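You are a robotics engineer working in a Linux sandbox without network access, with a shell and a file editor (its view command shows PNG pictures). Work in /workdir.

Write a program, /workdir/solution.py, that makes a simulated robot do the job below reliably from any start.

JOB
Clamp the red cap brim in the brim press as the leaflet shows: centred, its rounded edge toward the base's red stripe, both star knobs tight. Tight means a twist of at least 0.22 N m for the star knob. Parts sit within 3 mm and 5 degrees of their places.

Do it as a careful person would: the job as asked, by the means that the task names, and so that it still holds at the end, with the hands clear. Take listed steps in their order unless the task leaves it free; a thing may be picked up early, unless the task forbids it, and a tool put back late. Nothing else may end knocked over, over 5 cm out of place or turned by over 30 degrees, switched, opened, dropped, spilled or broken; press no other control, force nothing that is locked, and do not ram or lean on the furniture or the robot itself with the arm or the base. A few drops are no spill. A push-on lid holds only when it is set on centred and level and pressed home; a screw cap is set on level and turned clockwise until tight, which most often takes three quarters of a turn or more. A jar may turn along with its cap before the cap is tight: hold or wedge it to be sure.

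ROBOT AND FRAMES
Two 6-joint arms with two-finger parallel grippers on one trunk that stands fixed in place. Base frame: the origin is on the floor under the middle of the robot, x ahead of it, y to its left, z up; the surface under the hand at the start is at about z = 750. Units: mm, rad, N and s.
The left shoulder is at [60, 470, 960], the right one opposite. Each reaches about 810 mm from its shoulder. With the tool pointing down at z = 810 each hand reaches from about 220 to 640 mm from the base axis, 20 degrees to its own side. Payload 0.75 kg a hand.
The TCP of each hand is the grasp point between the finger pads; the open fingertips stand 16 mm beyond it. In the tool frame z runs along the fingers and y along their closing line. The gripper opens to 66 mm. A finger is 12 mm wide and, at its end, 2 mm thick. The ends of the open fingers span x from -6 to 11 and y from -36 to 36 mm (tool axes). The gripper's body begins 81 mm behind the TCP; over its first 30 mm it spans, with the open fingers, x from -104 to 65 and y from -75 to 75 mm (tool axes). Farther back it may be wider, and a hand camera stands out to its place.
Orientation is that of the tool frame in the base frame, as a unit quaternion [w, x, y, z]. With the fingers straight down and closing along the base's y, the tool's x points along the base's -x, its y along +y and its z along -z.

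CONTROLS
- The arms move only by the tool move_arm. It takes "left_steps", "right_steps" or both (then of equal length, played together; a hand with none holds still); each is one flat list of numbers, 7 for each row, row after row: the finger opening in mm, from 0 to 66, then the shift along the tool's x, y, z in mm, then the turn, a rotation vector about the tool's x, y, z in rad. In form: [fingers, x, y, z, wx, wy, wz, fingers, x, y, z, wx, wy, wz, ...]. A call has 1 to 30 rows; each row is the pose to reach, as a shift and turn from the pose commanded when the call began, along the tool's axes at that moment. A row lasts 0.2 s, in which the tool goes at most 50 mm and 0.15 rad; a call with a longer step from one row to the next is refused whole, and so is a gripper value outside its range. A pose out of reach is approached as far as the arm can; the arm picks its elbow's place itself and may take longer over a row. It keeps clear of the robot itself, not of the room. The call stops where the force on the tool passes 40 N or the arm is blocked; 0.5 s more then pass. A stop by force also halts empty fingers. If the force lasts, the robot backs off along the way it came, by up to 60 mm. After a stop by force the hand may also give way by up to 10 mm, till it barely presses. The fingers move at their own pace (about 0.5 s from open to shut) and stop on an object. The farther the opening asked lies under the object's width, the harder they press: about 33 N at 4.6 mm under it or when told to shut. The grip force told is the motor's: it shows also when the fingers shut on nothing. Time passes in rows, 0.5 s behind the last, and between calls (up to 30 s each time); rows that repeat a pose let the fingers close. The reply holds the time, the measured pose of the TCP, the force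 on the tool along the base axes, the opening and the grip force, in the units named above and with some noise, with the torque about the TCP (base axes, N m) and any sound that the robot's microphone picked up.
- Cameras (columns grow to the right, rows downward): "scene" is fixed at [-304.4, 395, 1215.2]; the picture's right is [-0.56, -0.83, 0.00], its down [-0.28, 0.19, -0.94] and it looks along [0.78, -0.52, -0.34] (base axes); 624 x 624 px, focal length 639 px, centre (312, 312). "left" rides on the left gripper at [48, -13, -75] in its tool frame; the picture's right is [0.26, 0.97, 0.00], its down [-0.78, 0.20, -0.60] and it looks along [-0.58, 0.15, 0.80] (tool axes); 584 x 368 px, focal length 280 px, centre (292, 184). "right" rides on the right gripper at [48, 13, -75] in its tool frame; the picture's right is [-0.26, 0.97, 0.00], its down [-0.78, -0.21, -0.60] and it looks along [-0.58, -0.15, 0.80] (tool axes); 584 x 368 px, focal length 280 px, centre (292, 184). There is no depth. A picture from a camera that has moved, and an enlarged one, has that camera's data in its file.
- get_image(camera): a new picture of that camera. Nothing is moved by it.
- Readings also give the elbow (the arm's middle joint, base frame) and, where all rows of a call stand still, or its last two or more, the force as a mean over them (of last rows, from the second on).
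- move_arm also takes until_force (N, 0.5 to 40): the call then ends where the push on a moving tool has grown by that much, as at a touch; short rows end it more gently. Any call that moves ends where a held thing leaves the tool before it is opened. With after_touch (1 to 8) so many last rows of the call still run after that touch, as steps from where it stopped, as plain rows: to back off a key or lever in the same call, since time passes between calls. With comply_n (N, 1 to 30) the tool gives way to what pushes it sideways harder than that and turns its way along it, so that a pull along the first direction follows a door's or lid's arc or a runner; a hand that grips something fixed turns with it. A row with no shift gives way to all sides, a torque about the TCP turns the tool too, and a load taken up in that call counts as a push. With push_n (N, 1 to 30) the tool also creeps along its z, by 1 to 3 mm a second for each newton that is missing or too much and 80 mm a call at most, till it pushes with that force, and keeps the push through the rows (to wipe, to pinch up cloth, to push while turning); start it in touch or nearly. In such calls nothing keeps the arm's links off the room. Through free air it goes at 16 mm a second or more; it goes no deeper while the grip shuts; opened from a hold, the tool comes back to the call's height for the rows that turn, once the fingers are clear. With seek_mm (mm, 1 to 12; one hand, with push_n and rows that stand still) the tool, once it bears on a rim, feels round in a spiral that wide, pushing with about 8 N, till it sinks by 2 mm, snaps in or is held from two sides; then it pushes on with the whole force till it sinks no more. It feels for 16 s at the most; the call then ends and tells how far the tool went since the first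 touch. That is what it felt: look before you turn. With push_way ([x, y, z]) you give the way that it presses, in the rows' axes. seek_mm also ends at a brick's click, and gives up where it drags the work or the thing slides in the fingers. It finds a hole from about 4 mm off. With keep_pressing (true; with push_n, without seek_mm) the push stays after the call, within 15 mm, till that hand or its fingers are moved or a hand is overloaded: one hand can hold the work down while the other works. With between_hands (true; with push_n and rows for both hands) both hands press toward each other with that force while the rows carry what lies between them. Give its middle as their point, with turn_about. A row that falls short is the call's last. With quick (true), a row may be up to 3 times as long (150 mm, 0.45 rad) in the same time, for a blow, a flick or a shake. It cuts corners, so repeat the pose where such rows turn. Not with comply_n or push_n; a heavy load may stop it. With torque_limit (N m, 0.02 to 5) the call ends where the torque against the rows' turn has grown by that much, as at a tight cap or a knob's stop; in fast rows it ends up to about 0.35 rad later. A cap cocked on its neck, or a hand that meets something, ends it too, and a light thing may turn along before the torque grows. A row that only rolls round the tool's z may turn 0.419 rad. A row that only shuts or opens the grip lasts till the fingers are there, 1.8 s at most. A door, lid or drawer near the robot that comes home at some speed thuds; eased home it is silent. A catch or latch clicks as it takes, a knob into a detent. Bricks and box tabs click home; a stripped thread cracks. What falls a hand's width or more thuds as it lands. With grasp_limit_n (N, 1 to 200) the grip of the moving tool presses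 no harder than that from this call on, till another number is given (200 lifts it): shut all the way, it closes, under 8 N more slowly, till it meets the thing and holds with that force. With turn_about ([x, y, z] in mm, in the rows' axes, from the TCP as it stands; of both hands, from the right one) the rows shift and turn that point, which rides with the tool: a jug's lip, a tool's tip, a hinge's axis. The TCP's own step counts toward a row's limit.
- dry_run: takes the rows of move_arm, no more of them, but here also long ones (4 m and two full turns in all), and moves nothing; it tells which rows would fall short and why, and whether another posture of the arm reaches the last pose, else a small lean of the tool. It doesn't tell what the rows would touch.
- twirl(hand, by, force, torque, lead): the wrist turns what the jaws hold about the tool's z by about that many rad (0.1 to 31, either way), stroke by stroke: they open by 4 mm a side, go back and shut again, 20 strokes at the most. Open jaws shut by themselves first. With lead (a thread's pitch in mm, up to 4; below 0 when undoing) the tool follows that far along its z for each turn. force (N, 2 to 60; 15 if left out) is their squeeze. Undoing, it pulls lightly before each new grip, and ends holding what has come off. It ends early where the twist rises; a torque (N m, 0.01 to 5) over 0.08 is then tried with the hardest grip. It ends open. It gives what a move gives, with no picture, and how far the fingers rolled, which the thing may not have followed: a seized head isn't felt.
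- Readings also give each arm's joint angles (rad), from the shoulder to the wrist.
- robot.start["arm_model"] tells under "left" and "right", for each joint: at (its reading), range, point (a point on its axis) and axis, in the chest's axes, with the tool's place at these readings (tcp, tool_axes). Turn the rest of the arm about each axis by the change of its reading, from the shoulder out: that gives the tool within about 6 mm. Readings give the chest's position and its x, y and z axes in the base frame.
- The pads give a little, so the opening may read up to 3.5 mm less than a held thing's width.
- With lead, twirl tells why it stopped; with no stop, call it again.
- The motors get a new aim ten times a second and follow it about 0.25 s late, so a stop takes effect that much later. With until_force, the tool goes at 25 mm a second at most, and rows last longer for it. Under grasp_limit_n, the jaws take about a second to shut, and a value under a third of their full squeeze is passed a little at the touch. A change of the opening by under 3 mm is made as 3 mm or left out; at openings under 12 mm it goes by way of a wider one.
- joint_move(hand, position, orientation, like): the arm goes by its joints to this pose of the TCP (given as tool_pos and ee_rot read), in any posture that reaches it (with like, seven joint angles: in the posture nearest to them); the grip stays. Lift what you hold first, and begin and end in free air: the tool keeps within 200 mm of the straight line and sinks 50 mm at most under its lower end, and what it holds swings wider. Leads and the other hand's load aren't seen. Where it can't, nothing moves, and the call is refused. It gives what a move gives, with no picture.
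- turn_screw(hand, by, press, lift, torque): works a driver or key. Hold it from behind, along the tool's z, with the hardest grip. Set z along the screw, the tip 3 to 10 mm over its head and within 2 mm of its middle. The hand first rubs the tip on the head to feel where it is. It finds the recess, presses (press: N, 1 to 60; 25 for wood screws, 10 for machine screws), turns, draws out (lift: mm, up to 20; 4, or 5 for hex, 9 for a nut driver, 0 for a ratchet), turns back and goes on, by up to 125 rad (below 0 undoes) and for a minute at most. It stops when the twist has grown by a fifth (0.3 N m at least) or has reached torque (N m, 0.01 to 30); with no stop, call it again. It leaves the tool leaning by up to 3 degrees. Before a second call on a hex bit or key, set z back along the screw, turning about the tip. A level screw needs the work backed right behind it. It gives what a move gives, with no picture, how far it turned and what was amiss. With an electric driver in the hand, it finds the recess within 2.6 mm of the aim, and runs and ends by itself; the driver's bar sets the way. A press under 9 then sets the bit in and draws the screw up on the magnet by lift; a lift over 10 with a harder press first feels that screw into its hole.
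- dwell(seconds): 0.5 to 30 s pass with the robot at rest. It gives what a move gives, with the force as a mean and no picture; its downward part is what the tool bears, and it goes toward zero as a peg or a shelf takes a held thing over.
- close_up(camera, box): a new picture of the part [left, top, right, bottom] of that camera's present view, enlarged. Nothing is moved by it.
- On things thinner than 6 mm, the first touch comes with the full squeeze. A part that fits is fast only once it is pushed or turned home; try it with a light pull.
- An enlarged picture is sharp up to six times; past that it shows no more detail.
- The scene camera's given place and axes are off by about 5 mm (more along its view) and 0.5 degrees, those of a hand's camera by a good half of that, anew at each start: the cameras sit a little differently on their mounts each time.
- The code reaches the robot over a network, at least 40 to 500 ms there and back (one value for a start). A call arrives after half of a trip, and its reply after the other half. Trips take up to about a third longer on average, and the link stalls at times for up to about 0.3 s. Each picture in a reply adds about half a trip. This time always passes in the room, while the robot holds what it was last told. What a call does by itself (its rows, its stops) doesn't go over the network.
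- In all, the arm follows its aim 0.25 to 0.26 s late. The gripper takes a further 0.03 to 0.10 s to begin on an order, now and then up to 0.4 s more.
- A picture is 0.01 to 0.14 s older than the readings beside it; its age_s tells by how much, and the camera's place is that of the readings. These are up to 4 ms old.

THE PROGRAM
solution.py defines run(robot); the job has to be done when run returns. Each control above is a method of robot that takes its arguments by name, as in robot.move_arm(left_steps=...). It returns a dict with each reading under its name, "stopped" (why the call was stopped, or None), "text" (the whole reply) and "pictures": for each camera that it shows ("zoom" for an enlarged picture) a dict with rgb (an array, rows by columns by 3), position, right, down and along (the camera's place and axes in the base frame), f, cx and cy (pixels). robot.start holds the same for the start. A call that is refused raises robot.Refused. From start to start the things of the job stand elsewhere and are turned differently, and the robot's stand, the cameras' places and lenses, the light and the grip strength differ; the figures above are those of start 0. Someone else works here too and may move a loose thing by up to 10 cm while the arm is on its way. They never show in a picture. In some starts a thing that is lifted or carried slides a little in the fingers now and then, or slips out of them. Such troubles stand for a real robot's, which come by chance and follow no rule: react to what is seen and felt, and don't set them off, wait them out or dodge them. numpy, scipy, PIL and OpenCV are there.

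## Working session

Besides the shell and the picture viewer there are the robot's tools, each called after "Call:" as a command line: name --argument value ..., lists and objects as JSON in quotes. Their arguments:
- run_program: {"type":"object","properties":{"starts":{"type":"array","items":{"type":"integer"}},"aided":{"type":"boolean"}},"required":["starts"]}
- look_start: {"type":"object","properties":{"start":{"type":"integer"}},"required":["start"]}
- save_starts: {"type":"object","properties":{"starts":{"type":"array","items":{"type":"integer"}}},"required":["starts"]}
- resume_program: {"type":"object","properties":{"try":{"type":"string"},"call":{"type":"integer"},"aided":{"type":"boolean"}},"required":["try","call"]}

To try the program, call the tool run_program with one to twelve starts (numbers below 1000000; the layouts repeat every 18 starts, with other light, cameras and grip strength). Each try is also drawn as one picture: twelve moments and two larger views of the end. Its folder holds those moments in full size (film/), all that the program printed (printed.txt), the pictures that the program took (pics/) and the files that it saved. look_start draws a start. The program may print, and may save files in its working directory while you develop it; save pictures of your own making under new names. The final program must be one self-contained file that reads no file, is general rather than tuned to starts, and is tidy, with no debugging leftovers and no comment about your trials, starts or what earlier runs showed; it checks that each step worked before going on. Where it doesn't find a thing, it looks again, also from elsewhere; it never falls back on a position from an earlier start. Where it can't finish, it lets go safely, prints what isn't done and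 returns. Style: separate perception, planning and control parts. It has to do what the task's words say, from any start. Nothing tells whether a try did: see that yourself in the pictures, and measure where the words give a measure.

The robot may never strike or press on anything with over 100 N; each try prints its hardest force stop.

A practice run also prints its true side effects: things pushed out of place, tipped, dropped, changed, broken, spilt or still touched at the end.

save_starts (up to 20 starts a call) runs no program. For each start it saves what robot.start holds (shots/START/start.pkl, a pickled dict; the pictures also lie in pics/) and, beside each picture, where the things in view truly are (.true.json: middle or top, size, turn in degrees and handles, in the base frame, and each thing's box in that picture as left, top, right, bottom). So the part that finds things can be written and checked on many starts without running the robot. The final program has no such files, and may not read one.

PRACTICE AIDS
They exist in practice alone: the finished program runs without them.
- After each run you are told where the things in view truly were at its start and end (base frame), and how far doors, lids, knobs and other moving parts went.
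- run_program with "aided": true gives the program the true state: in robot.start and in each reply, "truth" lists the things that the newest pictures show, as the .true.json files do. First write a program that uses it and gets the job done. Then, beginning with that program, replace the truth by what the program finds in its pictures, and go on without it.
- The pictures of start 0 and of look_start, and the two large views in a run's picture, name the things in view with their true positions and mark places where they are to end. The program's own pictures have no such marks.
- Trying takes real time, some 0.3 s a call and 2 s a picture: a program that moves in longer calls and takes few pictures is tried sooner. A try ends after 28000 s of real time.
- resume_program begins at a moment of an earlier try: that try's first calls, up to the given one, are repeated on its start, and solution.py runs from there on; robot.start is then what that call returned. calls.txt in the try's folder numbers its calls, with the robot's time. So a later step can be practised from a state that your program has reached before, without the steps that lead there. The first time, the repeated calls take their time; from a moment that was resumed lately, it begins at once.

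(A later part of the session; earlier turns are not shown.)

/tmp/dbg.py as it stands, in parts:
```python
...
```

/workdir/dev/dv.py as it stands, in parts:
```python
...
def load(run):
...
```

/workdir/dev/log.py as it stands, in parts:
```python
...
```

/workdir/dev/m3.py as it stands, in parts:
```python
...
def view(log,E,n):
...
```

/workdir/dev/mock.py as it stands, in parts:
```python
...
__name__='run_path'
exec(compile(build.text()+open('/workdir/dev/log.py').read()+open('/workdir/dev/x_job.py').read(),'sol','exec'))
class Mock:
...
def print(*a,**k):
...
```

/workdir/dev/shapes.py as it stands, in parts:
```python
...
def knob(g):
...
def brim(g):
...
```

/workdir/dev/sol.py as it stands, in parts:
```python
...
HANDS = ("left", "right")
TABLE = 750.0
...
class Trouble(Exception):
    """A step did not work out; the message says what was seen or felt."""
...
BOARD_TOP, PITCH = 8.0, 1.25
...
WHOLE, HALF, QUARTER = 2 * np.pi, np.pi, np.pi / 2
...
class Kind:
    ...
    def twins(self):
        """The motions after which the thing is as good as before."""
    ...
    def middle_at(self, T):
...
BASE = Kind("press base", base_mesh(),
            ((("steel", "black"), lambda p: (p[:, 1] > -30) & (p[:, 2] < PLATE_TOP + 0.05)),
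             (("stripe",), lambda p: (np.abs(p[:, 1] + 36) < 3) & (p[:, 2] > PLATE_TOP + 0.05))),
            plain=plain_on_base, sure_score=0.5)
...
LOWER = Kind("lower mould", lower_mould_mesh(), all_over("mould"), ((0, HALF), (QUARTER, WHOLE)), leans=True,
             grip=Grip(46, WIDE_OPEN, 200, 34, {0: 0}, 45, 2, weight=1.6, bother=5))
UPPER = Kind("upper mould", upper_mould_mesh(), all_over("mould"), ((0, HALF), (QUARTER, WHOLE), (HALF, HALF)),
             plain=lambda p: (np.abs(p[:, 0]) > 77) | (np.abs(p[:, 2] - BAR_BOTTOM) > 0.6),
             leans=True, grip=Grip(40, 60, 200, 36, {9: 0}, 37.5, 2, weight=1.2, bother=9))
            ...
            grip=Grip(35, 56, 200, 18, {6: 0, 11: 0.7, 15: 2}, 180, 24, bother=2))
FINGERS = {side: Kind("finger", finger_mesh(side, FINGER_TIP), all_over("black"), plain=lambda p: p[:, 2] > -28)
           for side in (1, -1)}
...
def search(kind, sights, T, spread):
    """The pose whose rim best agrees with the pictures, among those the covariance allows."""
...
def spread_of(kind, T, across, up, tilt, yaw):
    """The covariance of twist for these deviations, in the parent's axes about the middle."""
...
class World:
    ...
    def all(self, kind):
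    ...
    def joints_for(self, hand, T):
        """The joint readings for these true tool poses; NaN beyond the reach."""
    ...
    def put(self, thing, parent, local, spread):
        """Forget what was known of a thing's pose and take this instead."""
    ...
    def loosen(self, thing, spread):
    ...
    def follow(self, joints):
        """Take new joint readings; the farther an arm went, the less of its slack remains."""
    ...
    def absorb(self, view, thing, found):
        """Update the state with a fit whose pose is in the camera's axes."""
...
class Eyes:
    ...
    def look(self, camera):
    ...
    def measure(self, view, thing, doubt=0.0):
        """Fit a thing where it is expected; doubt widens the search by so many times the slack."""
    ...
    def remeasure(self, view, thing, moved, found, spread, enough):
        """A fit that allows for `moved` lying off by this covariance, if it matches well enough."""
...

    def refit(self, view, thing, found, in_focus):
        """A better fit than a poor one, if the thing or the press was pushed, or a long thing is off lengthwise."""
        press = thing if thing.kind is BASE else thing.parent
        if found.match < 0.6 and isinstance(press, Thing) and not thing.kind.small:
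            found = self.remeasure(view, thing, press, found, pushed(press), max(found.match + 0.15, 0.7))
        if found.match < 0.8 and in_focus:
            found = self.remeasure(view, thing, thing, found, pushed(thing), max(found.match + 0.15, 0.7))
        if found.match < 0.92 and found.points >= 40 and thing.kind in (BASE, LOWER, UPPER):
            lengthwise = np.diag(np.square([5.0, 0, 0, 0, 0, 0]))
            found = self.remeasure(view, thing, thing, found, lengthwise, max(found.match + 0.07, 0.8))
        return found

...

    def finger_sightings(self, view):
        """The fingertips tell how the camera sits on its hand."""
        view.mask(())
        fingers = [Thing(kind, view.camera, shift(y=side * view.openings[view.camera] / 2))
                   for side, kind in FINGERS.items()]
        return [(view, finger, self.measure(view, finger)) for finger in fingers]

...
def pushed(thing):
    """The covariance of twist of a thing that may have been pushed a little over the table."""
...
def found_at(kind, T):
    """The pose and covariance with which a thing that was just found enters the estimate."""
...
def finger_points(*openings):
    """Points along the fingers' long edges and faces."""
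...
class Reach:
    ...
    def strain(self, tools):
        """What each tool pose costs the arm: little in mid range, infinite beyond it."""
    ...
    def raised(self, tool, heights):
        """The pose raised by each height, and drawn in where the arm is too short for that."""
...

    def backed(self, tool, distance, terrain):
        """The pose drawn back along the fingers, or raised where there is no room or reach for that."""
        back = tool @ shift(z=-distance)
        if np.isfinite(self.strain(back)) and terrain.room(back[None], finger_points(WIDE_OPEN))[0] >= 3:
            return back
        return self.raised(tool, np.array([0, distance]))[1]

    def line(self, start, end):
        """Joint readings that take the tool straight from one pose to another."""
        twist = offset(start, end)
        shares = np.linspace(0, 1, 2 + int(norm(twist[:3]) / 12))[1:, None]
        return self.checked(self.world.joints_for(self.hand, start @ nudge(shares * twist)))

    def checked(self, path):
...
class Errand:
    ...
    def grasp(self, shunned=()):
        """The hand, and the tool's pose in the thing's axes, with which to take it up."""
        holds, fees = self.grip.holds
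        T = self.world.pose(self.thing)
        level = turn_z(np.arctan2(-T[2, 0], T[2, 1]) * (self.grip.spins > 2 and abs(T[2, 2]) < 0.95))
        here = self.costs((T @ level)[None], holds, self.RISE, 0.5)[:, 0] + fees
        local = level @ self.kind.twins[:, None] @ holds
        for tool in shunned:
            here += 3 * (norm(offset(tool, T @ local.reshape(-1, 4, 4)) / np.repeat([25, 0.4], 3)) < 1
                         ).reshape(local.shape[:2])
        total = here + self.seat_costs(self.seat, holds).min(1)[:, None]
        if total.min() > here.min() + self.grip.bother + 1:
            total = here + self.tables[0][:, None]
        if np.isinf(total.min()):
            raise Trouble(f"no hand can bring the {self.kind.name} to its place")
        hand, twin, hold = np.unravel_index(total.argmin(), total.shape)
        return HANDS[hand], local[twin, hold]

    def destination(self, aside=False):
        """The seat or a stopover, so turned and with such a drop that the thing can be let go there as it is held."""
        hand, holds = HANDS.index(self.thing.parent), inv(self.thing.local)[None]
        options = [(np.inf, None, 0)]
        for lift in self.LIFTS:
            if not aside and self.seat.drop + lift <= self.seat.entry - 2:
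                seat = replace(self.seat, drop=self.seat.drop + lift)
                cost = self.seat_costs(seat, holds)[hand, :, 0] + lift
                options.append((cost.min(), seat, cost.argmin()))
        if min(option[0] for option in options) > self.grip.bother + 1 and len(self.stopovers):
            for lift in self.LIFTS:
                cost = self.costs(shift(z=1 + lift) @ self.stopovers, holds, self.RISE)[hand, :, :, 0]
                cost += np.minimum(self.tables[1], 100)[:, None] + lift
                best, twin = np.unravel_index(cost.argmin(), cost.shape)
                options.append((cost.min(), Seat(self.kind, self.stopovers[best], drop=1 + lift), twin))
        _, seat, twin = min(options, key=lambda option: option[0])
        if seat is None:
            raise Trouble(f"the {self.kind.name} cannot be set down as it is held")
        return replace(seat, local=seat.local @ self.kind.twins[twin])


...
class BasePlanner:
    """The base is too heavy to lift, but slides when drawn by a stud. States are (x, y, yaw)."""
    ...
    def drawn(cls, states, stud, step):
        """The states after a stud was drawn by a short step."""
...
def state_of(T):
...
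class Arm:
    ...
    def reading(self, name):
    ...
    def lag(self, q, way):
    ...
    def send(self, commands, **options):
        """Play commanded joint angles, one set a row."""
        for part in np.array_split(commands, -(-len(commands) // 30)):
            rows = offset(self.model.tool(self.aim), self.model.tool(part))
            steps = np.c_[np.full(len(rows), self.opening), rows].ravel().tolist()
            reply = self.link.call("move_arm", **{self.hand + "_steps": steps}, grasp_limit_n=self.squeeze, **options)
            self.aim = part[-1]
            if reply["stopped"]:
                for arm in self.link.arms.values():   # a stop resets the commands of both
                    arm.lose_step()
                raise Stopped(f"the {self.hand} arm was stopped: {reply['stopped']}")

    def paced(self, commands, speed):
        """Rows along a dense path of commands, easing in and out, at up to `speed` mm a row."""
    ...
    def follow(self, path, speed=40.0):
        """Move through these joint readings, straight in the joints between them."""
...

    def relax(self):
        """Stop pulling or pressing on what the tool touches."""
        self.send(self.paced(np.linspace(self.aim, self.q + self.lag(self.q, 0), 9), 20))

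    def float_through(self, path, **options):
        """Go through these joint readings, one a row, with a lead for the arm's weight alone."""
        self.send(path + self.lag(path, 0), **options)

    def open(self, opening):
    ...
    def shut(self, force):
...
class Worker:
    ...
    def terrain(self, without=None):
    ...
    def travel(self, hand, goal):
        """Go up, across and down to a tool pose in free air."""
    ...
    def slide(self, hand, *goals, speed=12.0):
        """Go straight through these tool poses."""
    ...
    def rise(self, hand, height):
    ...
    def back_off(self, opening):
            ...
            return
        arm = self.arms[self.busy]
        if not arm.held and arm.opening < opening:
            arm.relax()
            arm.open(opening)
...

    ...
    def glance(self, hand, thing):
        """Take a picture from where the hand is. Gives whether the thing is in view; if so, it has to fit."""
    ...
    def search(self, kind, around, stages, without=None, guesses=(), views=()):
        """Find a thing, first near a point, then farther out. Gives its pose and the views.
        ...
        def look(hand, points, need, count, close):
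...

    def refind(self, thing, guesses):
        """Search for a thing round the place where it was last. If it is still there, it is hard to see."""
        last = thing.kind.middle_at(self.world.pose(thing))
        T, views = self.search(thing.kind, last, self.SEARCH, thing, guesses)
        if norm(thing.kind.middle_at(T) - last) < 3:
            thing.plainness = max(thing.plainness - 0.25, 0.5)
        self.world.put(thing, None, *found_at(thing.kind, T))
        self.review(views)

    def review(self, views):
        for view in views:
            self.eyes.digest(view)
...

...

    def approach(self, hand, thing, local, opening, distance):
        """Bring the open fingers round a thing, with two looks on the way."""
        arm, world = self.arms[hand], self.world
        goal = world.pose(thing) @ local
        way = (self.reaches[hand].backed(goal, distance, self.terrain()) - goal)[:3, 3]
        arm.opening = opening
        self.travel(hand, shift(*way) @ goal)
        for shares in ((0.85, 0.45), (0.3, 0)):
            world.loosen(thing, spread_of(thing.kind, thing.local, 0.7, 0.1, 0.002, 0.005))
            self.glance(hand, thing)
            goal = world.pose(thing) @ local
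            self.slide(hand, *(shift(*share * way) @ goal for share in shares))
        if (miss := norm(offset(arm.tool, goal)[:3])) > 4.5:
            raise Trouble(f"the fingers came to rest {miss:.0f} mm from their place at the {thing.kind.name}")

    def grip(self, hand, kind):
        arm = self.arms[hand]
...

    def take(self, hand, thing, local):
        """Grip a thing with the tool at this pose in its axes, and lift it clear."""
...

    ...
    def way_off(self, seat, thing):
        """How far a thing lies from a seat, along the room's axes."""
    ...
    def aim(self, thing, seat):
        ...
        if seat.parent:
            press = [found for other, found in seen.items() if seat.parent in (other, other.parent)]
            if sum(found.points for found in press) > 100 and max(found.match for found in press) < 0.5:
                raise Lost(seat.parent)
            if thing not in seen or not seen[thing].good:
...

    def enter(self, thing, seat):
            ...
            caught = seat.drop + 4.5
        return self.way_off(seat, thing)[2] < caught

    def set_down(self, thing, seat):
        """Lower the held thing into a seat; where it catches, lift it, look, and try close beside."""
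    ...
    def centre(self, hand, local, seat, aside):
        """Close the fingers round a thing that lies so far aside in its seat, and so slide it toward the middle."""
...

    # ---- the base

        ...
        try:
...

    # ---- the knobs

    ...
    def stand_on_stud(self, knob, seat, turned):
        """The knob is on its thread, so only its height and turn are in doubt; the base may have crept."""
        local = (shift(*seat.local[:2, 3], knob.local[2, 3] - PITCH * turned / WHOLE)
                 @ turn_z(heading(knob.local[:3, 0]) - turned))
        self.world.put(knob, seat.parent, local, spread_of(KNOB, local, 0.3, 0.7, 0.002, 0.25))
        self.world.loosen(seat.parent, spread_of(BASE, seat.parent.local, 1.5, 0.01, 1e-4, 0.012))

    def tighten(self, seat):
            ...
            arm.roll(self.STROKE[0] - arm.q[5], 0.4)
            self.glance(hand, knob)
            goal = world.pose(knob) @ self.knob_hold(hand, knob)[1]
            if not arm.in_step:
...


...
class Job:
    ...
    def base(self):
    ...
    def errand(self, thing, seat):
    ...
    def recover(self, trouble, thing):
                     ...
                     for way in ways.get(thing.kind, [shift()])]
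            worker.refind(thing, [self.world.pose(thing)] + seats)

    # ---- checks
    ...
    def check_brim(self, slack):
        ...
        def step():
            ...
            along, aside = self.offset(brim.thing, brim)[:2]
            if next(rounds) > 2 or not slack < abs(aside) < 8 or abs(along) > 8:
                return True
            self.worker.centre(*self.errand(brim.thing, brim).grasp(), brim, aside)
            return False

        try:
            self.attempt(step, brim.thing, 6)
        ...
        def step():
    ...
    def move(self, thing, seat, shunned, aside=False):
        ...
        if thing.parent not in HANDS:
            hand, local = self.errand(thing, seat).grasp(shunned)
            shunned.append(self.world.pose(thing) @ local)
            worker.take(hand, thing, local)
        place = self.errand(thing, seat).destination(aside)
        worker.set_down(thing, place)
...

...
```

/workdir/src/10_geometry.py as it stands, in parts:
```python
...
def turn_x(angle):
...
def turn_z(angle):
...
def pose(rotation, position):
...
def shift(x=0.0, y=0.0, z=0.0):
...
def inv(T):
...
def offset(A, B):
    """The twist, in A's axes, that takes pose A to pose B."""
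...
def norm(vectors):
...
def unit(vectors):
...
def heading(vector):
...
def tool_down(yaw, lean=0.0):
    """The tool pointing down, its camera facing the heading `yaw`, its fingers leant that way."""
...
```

View /workdir/runs/026_start87/film.png

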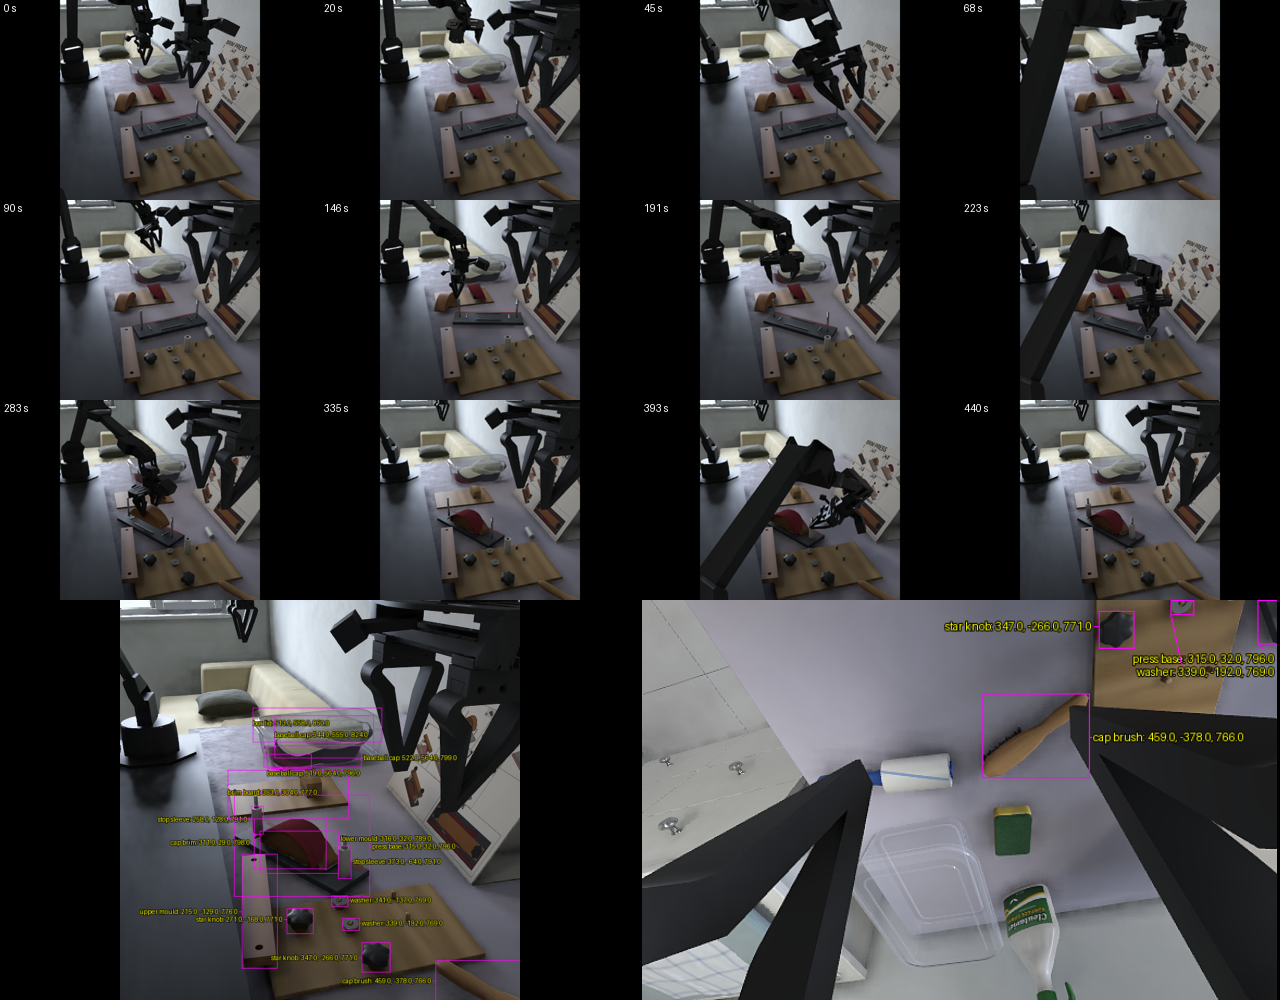

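```bash
cd /workdir && cp -r src src_bak_ctx8 && python - <<'E'
import sys; sys.path.insert(0,'/workdir/dev'); from ed import *
# --- eyes
cut('40','    def refit(','    def finger_sightings(','''    def refit(self, view, thing, found, in_focus, seen):
        """A better fit than a poor one, if the press or the thing was pushed, or a long thing is off lengthwise."""
        press = thing.parent if isinstance(thing.parent, Thing) else None
        if press and thing.kind in RIGID and found.match < 0.6 and not (press in seen and seen[press].good):
            found = self.remeasure(view, thing, press, found, pushed(press), max(found.match + 0.15, 0.7))
        movable = thing.parent not in HANDS and found.points >= 40 and not (press and thing.kind.small)
        if found.match < (0.8 if in_focus else 0.6 if thing.kind is BASE else 0.5 * movable):
            found = self.remeasure(view, thing, thing, found, pushed(thing), max(found.match + 0.15, 0.7))
        if found.match < 0.92 and found.points >= 40 and thing.kind in RIGID:
            lengthwise = np.diag(np.square([5.0, 0, 0, 0, 0, 0]))
            found = self.remeasure(view, thing, thing, found, lengthwise, max(found.match + 0.07, 0.8))
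        return found

    def digest(self, view, focus=None, without=None):
        """Update all that a picture shows, the large things first. Gives the fit of each thing in view."""
        seen = {}
        for thing in sorted(self.world.things, key=lambda thing: (thing.kind is not BASE, -thing.kind.mesh.radius)):
            if (without and without in (thing, thing.parent)) or (found := self.measure(view, thing)).points < 20:
                continue
            seen[thing] = self.refit(view, thing, found, thing is focus, seen)
            if seen[thing].good:
                self.world.absorb(view, thing, seen[thing])
        return seen

''')
sub('25','''FINGERS = {side''','''RIGID = (BASE, LOWER, UPPER)             # the long parts, which move as one once they are put together
FINGERS = {side''')
# --- planning
cut('50','    def backed(','    def line(','''    def backed(self, tool, distance, terrain, near_points):
        """The pose drawn back along the fingers, or raised where there is no room or reach for that."""
        way = tool @ shift(z=-np.linspace(0, distance, 12))
        room = terrain.room(way, near_points)
        if np.isfinite(self.strain(way[-1])) and room[-1] >= 3 and room.min() >= np.clip(room[0], 2, 4):
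            return way[-1]
        return self.raised(tool, np.array([0, distance]))[1]

''')
sub('50','''        """The hand, and the tool's pose in the thing's axes, with which to take it up."""''','''        """The hand, and the tool's pose in the thing's axes, with which to take it up; None if it is hemmed in."""''')
sub('50','''        local = level @ self.kind.twins[:, None] @ holds
''','''        if np.isinf(here.min()):
            return None
        local = level @ self.kind.twins[:, None] @ holds
''')
sub('50','''    def destination(self''','''    def pinch(self):
        """For a thing that is hemmed in: a hand, a hold that leans sideways to clear the obstacle, and the way out."""
        T, rolls = self.world.pose(self.thing), np.array([-0.45, -0.35, -0.25, 0.25, 0.35, 0.45])
        yaw, roll, tilt = (a.ravel() for a in np.meshgrid(np.arange(2) * HALF, rolls, np.linspace(-0.5, 0.5, 7)))
        local = shift(z=self.grip.station) @ turn_x(roll) @ tool_down(yaw, tilt) @ shift(-3, 0, -6)
        cost = self.ROOM_COSTS[self.terrain.room(T @ local, self.fingers)] + 10 * roll ** 2 + 3 * tilt ** 2
        cost = cost + [reach.strain(T @ local) for reach in self.reaches.values()]
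        hand, best = np.unravel_index(cost.argmin(), cost.shape)
        if np.isinf(cost.min()) or T[2, 2] < 0.9:
            raise Trouble(f"no hand can take hold of the {self.kind.name}")
        return HANDS[hand], local[best], -np.sign(roll[best]) * self.RISE * unit(T[:2, 1])

    def destination(self''')
# --- control
sub('60','''            self.aim = part[-1]
''','''            self.aim = part[-1]
            if any("out of reach" in name for name in reply):
                self.in_step = False
''')
cut('60','    def relax(','    def float_through(','''    def pull_to(self, q, speed=12.0):
        """Move the command on to these joint readings, whether or not the tool can follow."""
        self.send(self.paced(np.linspace(self.aim, q + self.lag(q, 0), 9), speed))

    def relax(self):
        """Stop pulling or pressing on what the tool touches."""
        self.pull_to(self.q, 20)

''')
# --- skills
sub('65','''        arm = self.arms[self.busy]
        if not arm.held and''','''        arm = self.arms[self.busy]
        arm.in_step = False
        if not arm.held and''')
cut('65','    def refind(','    def review(','''    def refind(self, thing, guesses):
        """Search for a thing round the place where it was last; what sits on it is then measured anew."""
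        world = self.world
        T, views = self.search(thing.kind, thing.kind.middle_at(world.pose(thing)), self.SEARCH, thing, guesses)
        world.put(thing, None, *found_at(thing.kind, T))
        for part in world.things:
            if part.parent is thing:
                world.put(part, thing, *part.prior)
        self.review(views)

''')
cut('65','    def approach(','    def grip(','''    def approach(self, hand, thing, local, opening, distance):
        """Bring the open fingers round a thing, with two looks on the way."""
        arm, world = self.arms[hand], self.world
        goal = world.pose(thing) @ local
        way = (self.reaches[hand].backed(goal, distance, self.terrain(thing), finger_points(opening)) - goal)[:3, 3]
        arm.opening = opening
        self.travel(hand, shift(*way) @ goal)
        for shares, slack in (((0.85, 0.45), 8), ((0.3, 0), 4.5)):
            world.loosen(thing, spread_of(thing.kind, thing.local, 0.7, 0.1, 0.002, 0.005))
            self.glance(hand, thing)
            goals = [shift(*share * way) @ world.pose(thing) @ local for share in shares]
            self.slide(hand, *goals)
            if (miss := norm(offset(arm.tool, goals[-1])[:3])) > slack:
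                raise Trouble(f"the fingers came to rest {miss:.0f} mm from their place at the {thing.kind.name}")

''')
sub('65','''            press = [found for other, found in seen.items() if seat.parent in (other, other.parent)]
            if sum(found.points for found in press) > 100 and max(found.match for found in press) < 0.5:
''','''            press = [seen[part] for part in seen if part.kind in RIGID and seat.parent in (part, part.parent)]
            if sum(found.points for found in press) > 100 and all(found.match < 0.9 * found.enough for found in press):
''')
sub('65','''        return self.way_off(seat, thing)[2] < caught

    def set_down''','''        return self.way_off(seat, thing)[2] < caught and norm(self.way_off(seat, thing)[:2]) < 7

    def set_down''')
cut('65','    # ---- the base','    # ---- the knobs','''    # ---- sliding things over the table

    def draw_clear(self, thing, hand, local, step):
        """Pinch a thing that is hemmed in, and slide it out by this step."""
        arm, world = self.arms[hand], self.world
        self.approach(hand, thing, local, thing.kind.grip.opening, 90)
        arm.shut(thing.kind.grip.force)
        self.slide(hand, shift(*step, 3) @ arm.tool)
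        world.put(thing, None, *found_at(thing.kind, shift(*step) @ world.pose(thing)))
        arm.open(thing.kind.grip.opening)
        self.rise(hand, 80)
        self.refind(thing, [thing.local])

    def haul(self, hand, step):
        """Pull the tool along against a load. The command leads by as much as the arm gives, mostly at the waist."""
        arm, reach, start = self.arms[hand], self.reaches[hand], self.arms[hand].tool
        swing = unit(np.cross(Z, start[:3, 3] - reach.shoulder))[:2]
        lead, count = BasePlanner.LEAD * (swing @ unit(step)) * swing, np.ceil(norm(step) / 20)
        for share in np.minimum(np.arange(1, count + 3) / count, 1):
            goal = share * step + lead
            arm.pull_to(reach.checked(self.world.joints_for(hand, shift(*goal) @ start)))
            gone = (arm.tool - start)[:2, 3]
            if norm(step - gone) < 6 or arm.reading("opening") < 3 or not arm.in_step:
                break
            lead = (goal - gone) / max(norm(goal - gone) / (2.5 * BasePlanner.LEAD), 1)
        arm.relax()

    def drag(self, base, hand, local, stud, step):
        """Draw the base along by a stud, then find where it has got to."""
        arm, world = self.arms[hand], self.world
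        self.approach(hand, base, local, BasePlanner.OPENING, 120)
        arm.shut(200)
        start, state = arm.tool, state_of(world.pose(base))[None]
        try:
            self.haul(hand, step)
        finally:
            for _ in range(20):
                state = BasePlanner.drawn(state, stud, (arm.tool - start)[None, :2, 3] / 20)
            T = shift(*state[0, :2], TABLE) @ turn_z(state[0, 2])
            world.put(base, None, T, spread_of(BASE, T, 10, 0.2, 0.001, 0.1))
        arm.open(BasePlanner.OPENING)
        self.rise(hand, 80)
        self.refind(base, [base.local])

''')
sub('65','''        local = (shift(*seat.local[:2, 3], knob.local[2, 3] - PITCH * turned / WHOLE)
                 @ turn_z(heading(knob.local[:3, 0]) - turned))
''','''        local = inv(self.world.pose(seat.parent)) @ self.world.pose(knob)
        local = shift(*seat.local[:2, 3], local[2, 3] - PITCH * turned / WHOLE) @ turn_z(heading(local[:3, 0]) - turned)
''')
sub('65','''            self.glance(hand, knob)
            goal =''','''            self.eyes.digest(self.eyes.look(hand), knob)
            goal =''')
# --- job
sub('70','''            worker.refind(thing, [self.world.pose(thing)] + seats)
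''','''            last = self.world.pose(thing)
            worker.refind(thing, [last] + seats)
            if norm(thing.kind.middle_at(thing.local) - thing.kind.middle_at(last)) < 3:   # only hard to see
                thing.plainness = max(thing.plainness - 0.25, 0.5)
''')
sub('70','''            hand, local = self.errand(thing, seat).grasp(shunned)
            shunned.append(self.world.pose(thing) @ local)
            worker.take(hand, thing, local)
''','''            errand = self.errand(thing, seat)
            if not (grasp := errand.grasp(shunned)):
                worker.draw_clear(thing, *errand.pinch())
                return False
            shunned.append(self.world.pose(thing) @ grasp[1])
            worker.take(thing, *grasp)
''')
sub('65','def take(self, hand, thing, local):','def take(self, thing, hand, local):')
sub('70','''            if next(rounds) > 2 or not slack < abs(aside) < 8 or abs(along) > 8:
                return True
            self.worker.centre(*self.errand(brim.thing, brim).grasp(), brim, aside)
            return False
''','''            if next(rounds) > 2 or not slack < abs(aside) < 8 or abs(along) > 8:
                return True
            if grasp := self.errand(brim.thing, brim).grasp():
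                self.worker.centre(*grasp, brim, aside)
            return not grasp
''')
E
sed -n 1,200p src/10_geometry.py | sed -n 1,110p; cat dev/mock.py | head -80
```

```text
# ======================================================================================
# Geometry: rigid motions
# ======================================================================================

def rot(vector):
    """Rotation matrices of rotation vectors."""
    return Rotation.from_rotvec(np.array(vector, float)).as_matrix()


def rotvec(matrix):
    """Rotation vectors of rotation matrices."""
    return Rotation.from_matrix(np.array(matrix)).as_rotvec()


def axis_turn(axis, angle):
    """Poses turned by these angles about coordinate axis 0, 1 or 2."""
    angle = np.asarray(angle, float)
    i, j = (axis + 1) % 3, (axis + 2) % 3
    out = np.zeros(angle.shape + (4, 4))
    out[..., axis, axis] = out[..., 3, 3] = 1
    out[..., i, i] = out[..., j, j] = np.cos(angle)
    out[..., j, i] = np.sin(angle)
    out[..., i, j] = -out[..., j, i]
    return out


def turn_x(angle):
    return axis_turn(0, angle)


def turn_y(angle):
    return axis_turn(1, angle)


def turn_z(angle):
    return axis_turn(2, angle)


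def pose(rotation, position):
    rotation, position = np.asarray(rotation, float), np.asarray(position, float)
    out = np.zeros(np.broadcast_shapes(rotation.shape[:-2], position.shape[:-1]) + (4, 4))
    out[..., :3, :3], out[..., :3, 3], out[..., 3, 3] = rotation, position, 1
    return out


def shift(x=0.0, y=0.0, z=0.0):
    return pose(np.eye(3), np.stack(np.broadcast_arrays(x, y, z), -1))


def inv(T):
    back = np.swapaxes(T[..., :3, :3], -1, -2)
    return pose(back, -(back @ T[..., :3, 3:])[..., 0])


def carry(T, points):
    """The points (n x 3) as moved by one pose or by each of many."""
    return points @ np.swapaxes(T[..., :3, :3], -1, -2) + T[..., None, :3, 3]


def nudge(twist):
    twist = np.asarray(twist, float)
    return pose(rot(twist[..., 3:]), twist[..., :3])


def offset(A, B):
    """The twist, in A's axes, that takes pose A to pose B."""
    step = inv(A) @ B
    return np.concatenate([step[..., :3, 3], rotvec(step[..., :3, :3])], -1)


def adjoint(T):
    """Maps a twist in T's own axes to one in its parent's."""
    out = np.kron(np.eye(2), T[:3, :3])
    out[:3, 3:] = np.cross(T[:3, 3], T[:3, :3].T).T
    return out


def square_up(matrix):
    """The rotation nearest to a matrix of rounded numbers."""
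    u, _, vt = np.linalg.svd(np.asarray(matrix, float))
    return u @ vt


def norm(vectors):
    return np.linalg.norm(vectors, axis=-1)


def unit(vectors):
    vectors = np.asarray(vectors, float)
    return vectors / np.maximum(norm(vectors), 1e-9)[..., None]


def wrap(angle):
    return (angle + np.pi) % (2 * np.pi) - np.pi


def heading(vector):
    return np.arctan2(vector[..., 1], vector[..., 0])


def tool_down(yaw, lean=0.0):
    """The tool pointing down, its camera facing the heading `yaw`, its fingers leant that way."""
    return turn_z(yaw) @ turn_y(np.pi - np.asarray(lean))


# ======================================================================================
# Geometry: the arms as their motors read them
# ======================================================================================

"""whole job on an ideal arm, perception stubbed: python mock.py layouts.."""
import sys,os,pickle,time,glob,numpy as np,cv2
sys.path.insert(0,'/workdir');import build
os.makedirs('/tmp/mock%d'%os.getpid(),exist_ok=True);os.chdir('/tmp/mock%d'%os.getpid())
__name__='run_path'
exec(compile(build.text()+open('/workdir/dev/log.py').read()+open('/workdir/dev/x_job.py').read(),'sol','exec'))
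class Mock:
    class Refused(Exception): pass
    def __init__(s,start):
        s.start=start;s.K={h:Kinematics(start,h) for h in HANDS};s.aim={h:s.K[h].read(start) for h in HANDS};s.q=dict(s.aim);s.op={h:66 for h in HANDS};s.t=0;s.strokes=0
    def reply(s,**k):
        r=dict(clock=s.t,stopped=None,text='',pictures={},**k)
        for h in HANDS: r.update({h+'_joint angles':s.K[h].as_read(s.q[h]),h+'_tool_pos':s.K[h].tool(s.q[h])[:3,3],h+'_opening':s.op[h],h+'_ft_force':[0,0,0],h+'_wrist_torque':[0,0,.6]})
        return r
    def joint_move(s,hand,position,orientation,like):
        s.aim[hand]=s.q[hand]=s.K[hand].solve(pose(Rotation.from_quat(np.roll(orientation,-1)).as_matrix(),position));return s.reply()
    def move_arm(s,**k):
        for h in HANDS:
            if h+'_steps' in k:
                R=np.reshape(k[h+'_steps'],(-1,7));T=nudge(R[:,1:]);d=offset(np.concatenate([np.eye(4)[None],T[:-1]]),T)
                assert np.isfinite(R).all()
                if len(R)>30 or norm(d[:,:3]).max()>50 or (norm(d[:,3:])>np.where(norm(d[:,:5])<1e-3,.419,.15)).any(): raise s.Refused('step %.0f %.2f'%(norm(d[:,:3]).max(),norm(d[:,3:]).max()))
                Q=s.K[h].solve(s.K[h].tool(s.aim[h])@T);Q=np.vstack([s.aim[h],Q]);s.aim[h]=Q[-1];s.strokes+='torque_limit' in k;arm=s.job.worker.arms[h];s.t+=.2*len(R)+.7
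                if _goal[0] is not None: s.q[h]=_goal[0]
                else: s.q[h]=s.q[h]+(Q[-1]-Q[0])*np.eye(6)[5]
                if R[-1,0]>0: s.op[h]=R[-1,0]
                elif not arm.held and s.op[h]>9:
                    t=min([t for t in s.job.world.things if t.kind.grip],key=lambda t:norm(t.kind.middle_at(s.job.world.pose(t))-arm.tool[:3,3]))
                    s.op[h]=t.kind.grip.width-1.5 if norm(t.kind.middle_at(s.job.world.pose(t))-arm.tool[:3,3])<32 else 6
        return dict(s.reply(),stopped='tight' if 'torque_limit' in k and s.strokes%4==0 and not arm.held else None)
    def twirl(s,**k): return dict(s.reply(),stopped='tight',text='twist rose')
    def dwell(s,**k): return s.reply()
_goal=[None]
def _w(n):
    f=getattr(Arm,n)
    def g(s,path,*a,**k):
        _goal[0]=path[-1]
        try: f(s,path,*a,**k)
        finally: _goal[0]=None
    setattr(Arm,n,g)
_w('follow');_w('float_through')
def _tighten(s,seat):
    s.stand_on_stud(seat.thing,seat,0);c=min(s.knob_hold(h,seat.thing)[0] for h in HANDS);msg.append('T%.1f'%c);return True
Worker.tighten=_tighten
Worker.refind=lambda s,*a:None
_st=Worker.start_thread
Worker.start_thread=lambda s,*a:_st(s,*a) or True
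def print(*a,**k):
    if str(a[0]).startswith('Trouble') and '!'+a[0][9:50] not in msg: msg.append('!'+a[0][9:50])
SURVEYS=[f'009_start{i}' for i in range(18,27)]+[f'010_start{i}' for i in range(27,36)]
_pics=[0]
def _count(s,c): _pics[0]+=1
Eyes.look=_count;Eyes.digest=lambda s,v,*a,**k:{t:Fit(np.eye(4),points=50,match=1.) for t in s.world.things};Eyes.measure=lambda s,v,t,*a:Fit(np.eye(4),match=1.)
if os.environ.get('DBG'): exec(open('/workdir/dev/dbg.py').read())
for i in sys.argv[1:]:
    start=pickle.load(open('/workdir/runs/'+SURVEYS[int(i)]+'/log.pkl','rb'))[0][2]
    for c,p in start['pictures'].items(): p['rgb']=np.zeros((368,584,3),'uint8')
    M=Mock(start);robot=_R[0]=Log(M);job=M.job=Job(robot);W=job.world;t0=time.time();_pics[0]=0
    W.errors,things,job.eyes.edge=pickle.load(open(f'/workdir/dev/cal_{i}.pkl','rb'))
    for n,T in things: W.add(_KINDS[n],T,np.eye(6)*1e-4)
    job.eyes.known=np.unpackbits(np.load(f'/workdir/dev/known_{i}.npy'))[:np.prod(TABLE_GRID.shape)].reshape(TABLE_GRID.shape)>0
    if len(things)<13: _print(i,'incomplete');continue
    job.worker.begin();Job.survey=lambda s:None
    for seat in job.seats: seat.parent=job.base;seat.thing=W.all(seat.kind)[job.seats_for(seat.kind).index(seat)]
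    msg=[];f0=Worker.let_go;d0=Worker.drag
    def lg(s,t,seat):
        msg.append(t.kind.name.split()[-1 if t.kind is KNOB else 0][:3]+t.parent[0].upper()+'%d'%np.degrees(np.arccos(-s.arms[t.parent].tool[2,2]))+('' if seat.parent else '*'));W.put(t,t.parent,inv(s.arms[t.parent].tool)@shift(z=7*(t.kind is KNOB and bool(seat.parent)))@W.pose(seat.parent)@seat.local,np.eye(6));f0(s,t,seat)
    def dg(s,b,h,*a): d0(s,b,h,*a);st=state_of(W.pose(b));msg.append('D'+h[0]+('(%.0f,%.0f,%.0f)'%(st[0],st[1],np.degrees(st[2])) if os.environ.get('DBG') else ''))
    Worker.let_go,Worker.drag=lg,dg
    try: job.work();job.leave()
    except Exception as e: msg.append('!! '+(repr(e)+' '+' '.join(f.name for f in _tb.extract_tb(e.__traceback__)[2:]) if isinstance(e,Trouble) else _tb.format_exc()[-300:].replace("\n"," ")))
    Worker.let_go,Worker.drag=f0,d0
    _print(i,*msg,'| %d calls %d pics %.0fs cpu %.0fs'%(len(robot.log),_pics[0],M.t,time.time()-t0),flush=True)
_U(open(glob.glob('ck_*')[0],'rb')).load()
os.system('cp trace.txt /tmp/trace.txt; rm -r /tmp/mock%d'%os.getpid())
```

```bash
cd /workdir && wc -l src/*.py && cat build.py && python build.py && cd dev && python -c "import sol; print('ok')" && cat mock.py
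```

```text
    43 src/00_head.py
   187 src/10_geometry.py
   131 src/20_shapes.py
   122 src/25_kinds.py
    49 src/28_colour.py
   369 src/30_vision.py
   200 src/35_world.py
   367 src/40_eyes.py
   397 src/50_planning.py
   140 src/60_control.py
   454 src/65_skills.py
   249 src/70_job.py
  2708 total
import glob,sys
def text(): return ''.join(open(f).read() for f in sorted(glob.glob('/workdir/src/[0-9]*.py'))).rstrip()+'\n'
if __name__=='__main__':
    t=text();open('/workdir/dev/sol.py','w').write(t)
    if len(sys.argv)>1:
        tail='' if sys.argv[1]=='final' else '\n\n'+''.join(open('/workdir/dev/'+a+'.py').read() for a in sys.argv[1:])
        open('/workdir/solution.py','w').write(t+tail)
ok
"""whole job on an ideal arm, perception stubbed: python mock.py layouts.."""
import sys,os,pickle,time,glob,numpy as np,cv2
sys.path.insert(0,'/workdir');import build
os.makedirs('/tmp/mock%d'%os.getpid(),exist_ok=True);os.chdir('/tmp/mock%d'%os.getpid())
__name__='run_path'
exec(compile(build.text()+open('/workdir/dev/log.py').read()+open('/workdir/dev/x_job.py').read(),'sol','exec'))
class Mock:
    class Refused(Exception): pass
    def __init__(s,start):
        s.start=start;s.K={h:Kinematics(start,h) for h in HANDS};s.aim={h:s.K[h].read(start) for h in HANDS};s.q=dict(s.aim);s.op={h:66 for h in HANDS};s.t=0;s.strokes=0
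    def reply(s,**k):
        r=dict(clock=s.t,stopped=None,text='',pictures={},**k)
        for h in HANDS: r.update({h+'_joint angles':s.K[h].as_read(s.q[h]),h+'_tool_pos':s.K[h].tool(s.q[h])[:3,3],h+'_opening':s.op[h],h+'_ft_force':[0,0,0],h+'_wrist_torque':[0,0,.6]})
        return r
    def joint_move(s,hand,position,orientation,like):
        s.aim[hand]=s.q[hand]=s.K[hand].solve(pose(Rotation.from_quat(np.roll(orientation,-1)).as_matrix(),position));return s.reply()
    def move_arm(s,**k):
        for h in HANDS:
            if h+'_steps' in k:
                R=np.reshape(k[h+'_steps'],(-1,7));T=nudge(R[:,1:]);d=offset(np.concatenate([np.eye(4)[None],T[:-1]]),T)
                assert np.isfinite(R).all()
                if len(R)>30 or norm(d[:,:3]).max()>50 or (norm(d[:,3:])>np.where(norm(d[:,:5])<1e-3,.419,.15)).any(): raise s.Refused('step %.0f %.2f'%(norm(d[:,:3]).max(),norm(d[:,3:]).max()))
                Q=s.K[h].solve(s.K[h].tool(s.aim[h])@T);Q=np.vstack([s.aim[h],Q]);s.aim[h]=Q[-1];s.strokes+='torque_limit' in k;arm=s.job.worker.arms[h];s.t+=.2*len(R)+.7
                if _goal[0] is not None: s.q[h]=_goal[0]
                else: s.q[h]=s.q[h]+(Q[-1]-Q[0])*np.eye(6)[5]
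                if R[-1,0]>0: s.op[h]=R[-1,0]
                elif not arm.held and s.op[h]>9:
                    t=min([t for t in s.job.world.things if t.kind.grip],key=lambda t:norm(t.kind.middle_at(s.job.world.pose(t))-arm.tool[:3,3]))
                    s.op[h]=t.kind.grip.width-1.5 if norm(t.kind.middle_at(s.job.world.pose(t))-arm.tool[:3,3])<32 else 6
        return dict(s.reply(),stopped='tight' if 'torque_limit' in k and s.strokes%4==0 and not arm.held else None)
    def twirl(s,**k): return dict(s.reply(),stopped='tight',text='twist rose')
    def dwell(s,**k): return s.reply()
_goal=[None]
def _w(n):
    f=getattr(Arm,n)
    def g(s,path,*a,**k):
        _goal[0]=path[-1]
        try: f(s,path,*a,**k)
        finally: _goal[0]=None
    setattr(Arm,n,g)
_w('follow');_w('float_through')
def _tighten(s,seat):
    s.stand_on_stud(seat.thing,seat,0);c=min(s.knob_hold(h,seat.thing)[0] for h in HANDS);msg.append('T%.1f'%c);return True
Worker.tighten=_tighten
Worker.refind=lambda s,*a:None
_st=Worker.start_thread
Worker.start_thread=lambda s,*a:_st(s,*a) or True
def print(*a,**k):
    if str(a[0]).startswith('Trouble') and '!'+a[0][9:50] not in msg: msg.append('!'+a[0][9:50])
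SURVEYS=[f'009_start{i}' for i in range(18,27)]+[f'010_start{i}' for i in range(27,36)]
_pics=[0]
def _count(s,c): _pics[0]+=1
Eyes.look=_count;Eyes.digest=lambda s,v,*a,**k:{t:Fit(np.eye(4),points=50,match=1.) for t in s.world.things};Eyes.measure=lambda s,v,t,*a:Fit(np.eye(4),match=1.)
if os.environ.get('DBG'): exec(open('/workdir/dev/dbg.py').read())
for i in sys.argv[1:]:
    start=pickle.load(open('/workdir/runs/'+SURVEYS[int(i)]+'/log.pkl','rb'))[0][2]
    for c,p in start['pictures'].items(): p['rgb']=np.zeros((368,584,3),'uint8')
    M=Mock(start);robot=_R[0]=Log(M);job=M.job=Job(robot);W=job.world;t0=time.time();_pics[0]=0
    W.errors,things,job.eyes.edge=pickle.load(open(f'/workdir/dev/cal_{i}.pkl','rb'))
    for n,T in things: W.add(_KINDS[n],T,np.eye(6)*1e-4)
    job.eyes.known=np.unpackbits(np.load(f'/workdir/dev/known_{i}.npy'))[:np.prod(TABLE_GRID.shape)].reshape(TABLE_GRID.shape)>0
    if len(things)<13: _print(i,'incomplete');continue
    job.worker.begin();Job.survey=lambda s:None
    for seat in job.seats: seat.parent=job.base;seat.thing=W.all(seat.kind)[job.seats_for(seat.kind).index(seat)]
    msg=[];f0=Worker.let_go;d0=Worker.drag
    def lg(s,t,seat):
        msg.append(t.kind.name.split()[-1 if t.kind is KNOB else 0][:3]+t.parent[0].upper()+'%d'%np.degrees(np.arccos(-s.arms[t.parent].tool[2,2]))+('' if seat.parent else '*'));W.put(t,t.parent,inv(s.arms[t.parent].tool)@shift(z=7*(t.kind is KNOB and bool(seat.parent)))@W.pose(seat.parent)@seat.local,np.eye(6));f0(s,t,seat)
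    def dg(s,b,h,*a): d0(s,b,h,*a);st=state_of(W.pose(b));msg.append('D'+h[0]+('(%.0f,%.0f,%.0f)'%(st[0],st[1],np.degrees(st[2])) if os.environ.get('DBG') else ''))
    Worker.let_go,Worker.drag=lg,dg
    try: job.work();job.leave()
    except Exception as e: msg.append('!! '+(repr(e)+' '+' '.join(f.name for f in _tb.extract_tb(e.__traceback__)[2:]) if isinstance(e,Trouble) else _tb.format_exc()[-300:].replace("\n"," ")))
    Worker.let_go,Worker.drag=f0,d0
    _print(i,*msg,'| %d calls %d pics %.0fs cpu %.0fs'%(len(robot.log),_pics[0],M.t,time.time()-t0),flush=True)
_U(open(glob.glob('ck_*')[0],'rb')).load()
os.system('cp trace.txt /tmp/trace.txt; rm -r /tmp/mock%d'%os.getpid())
```

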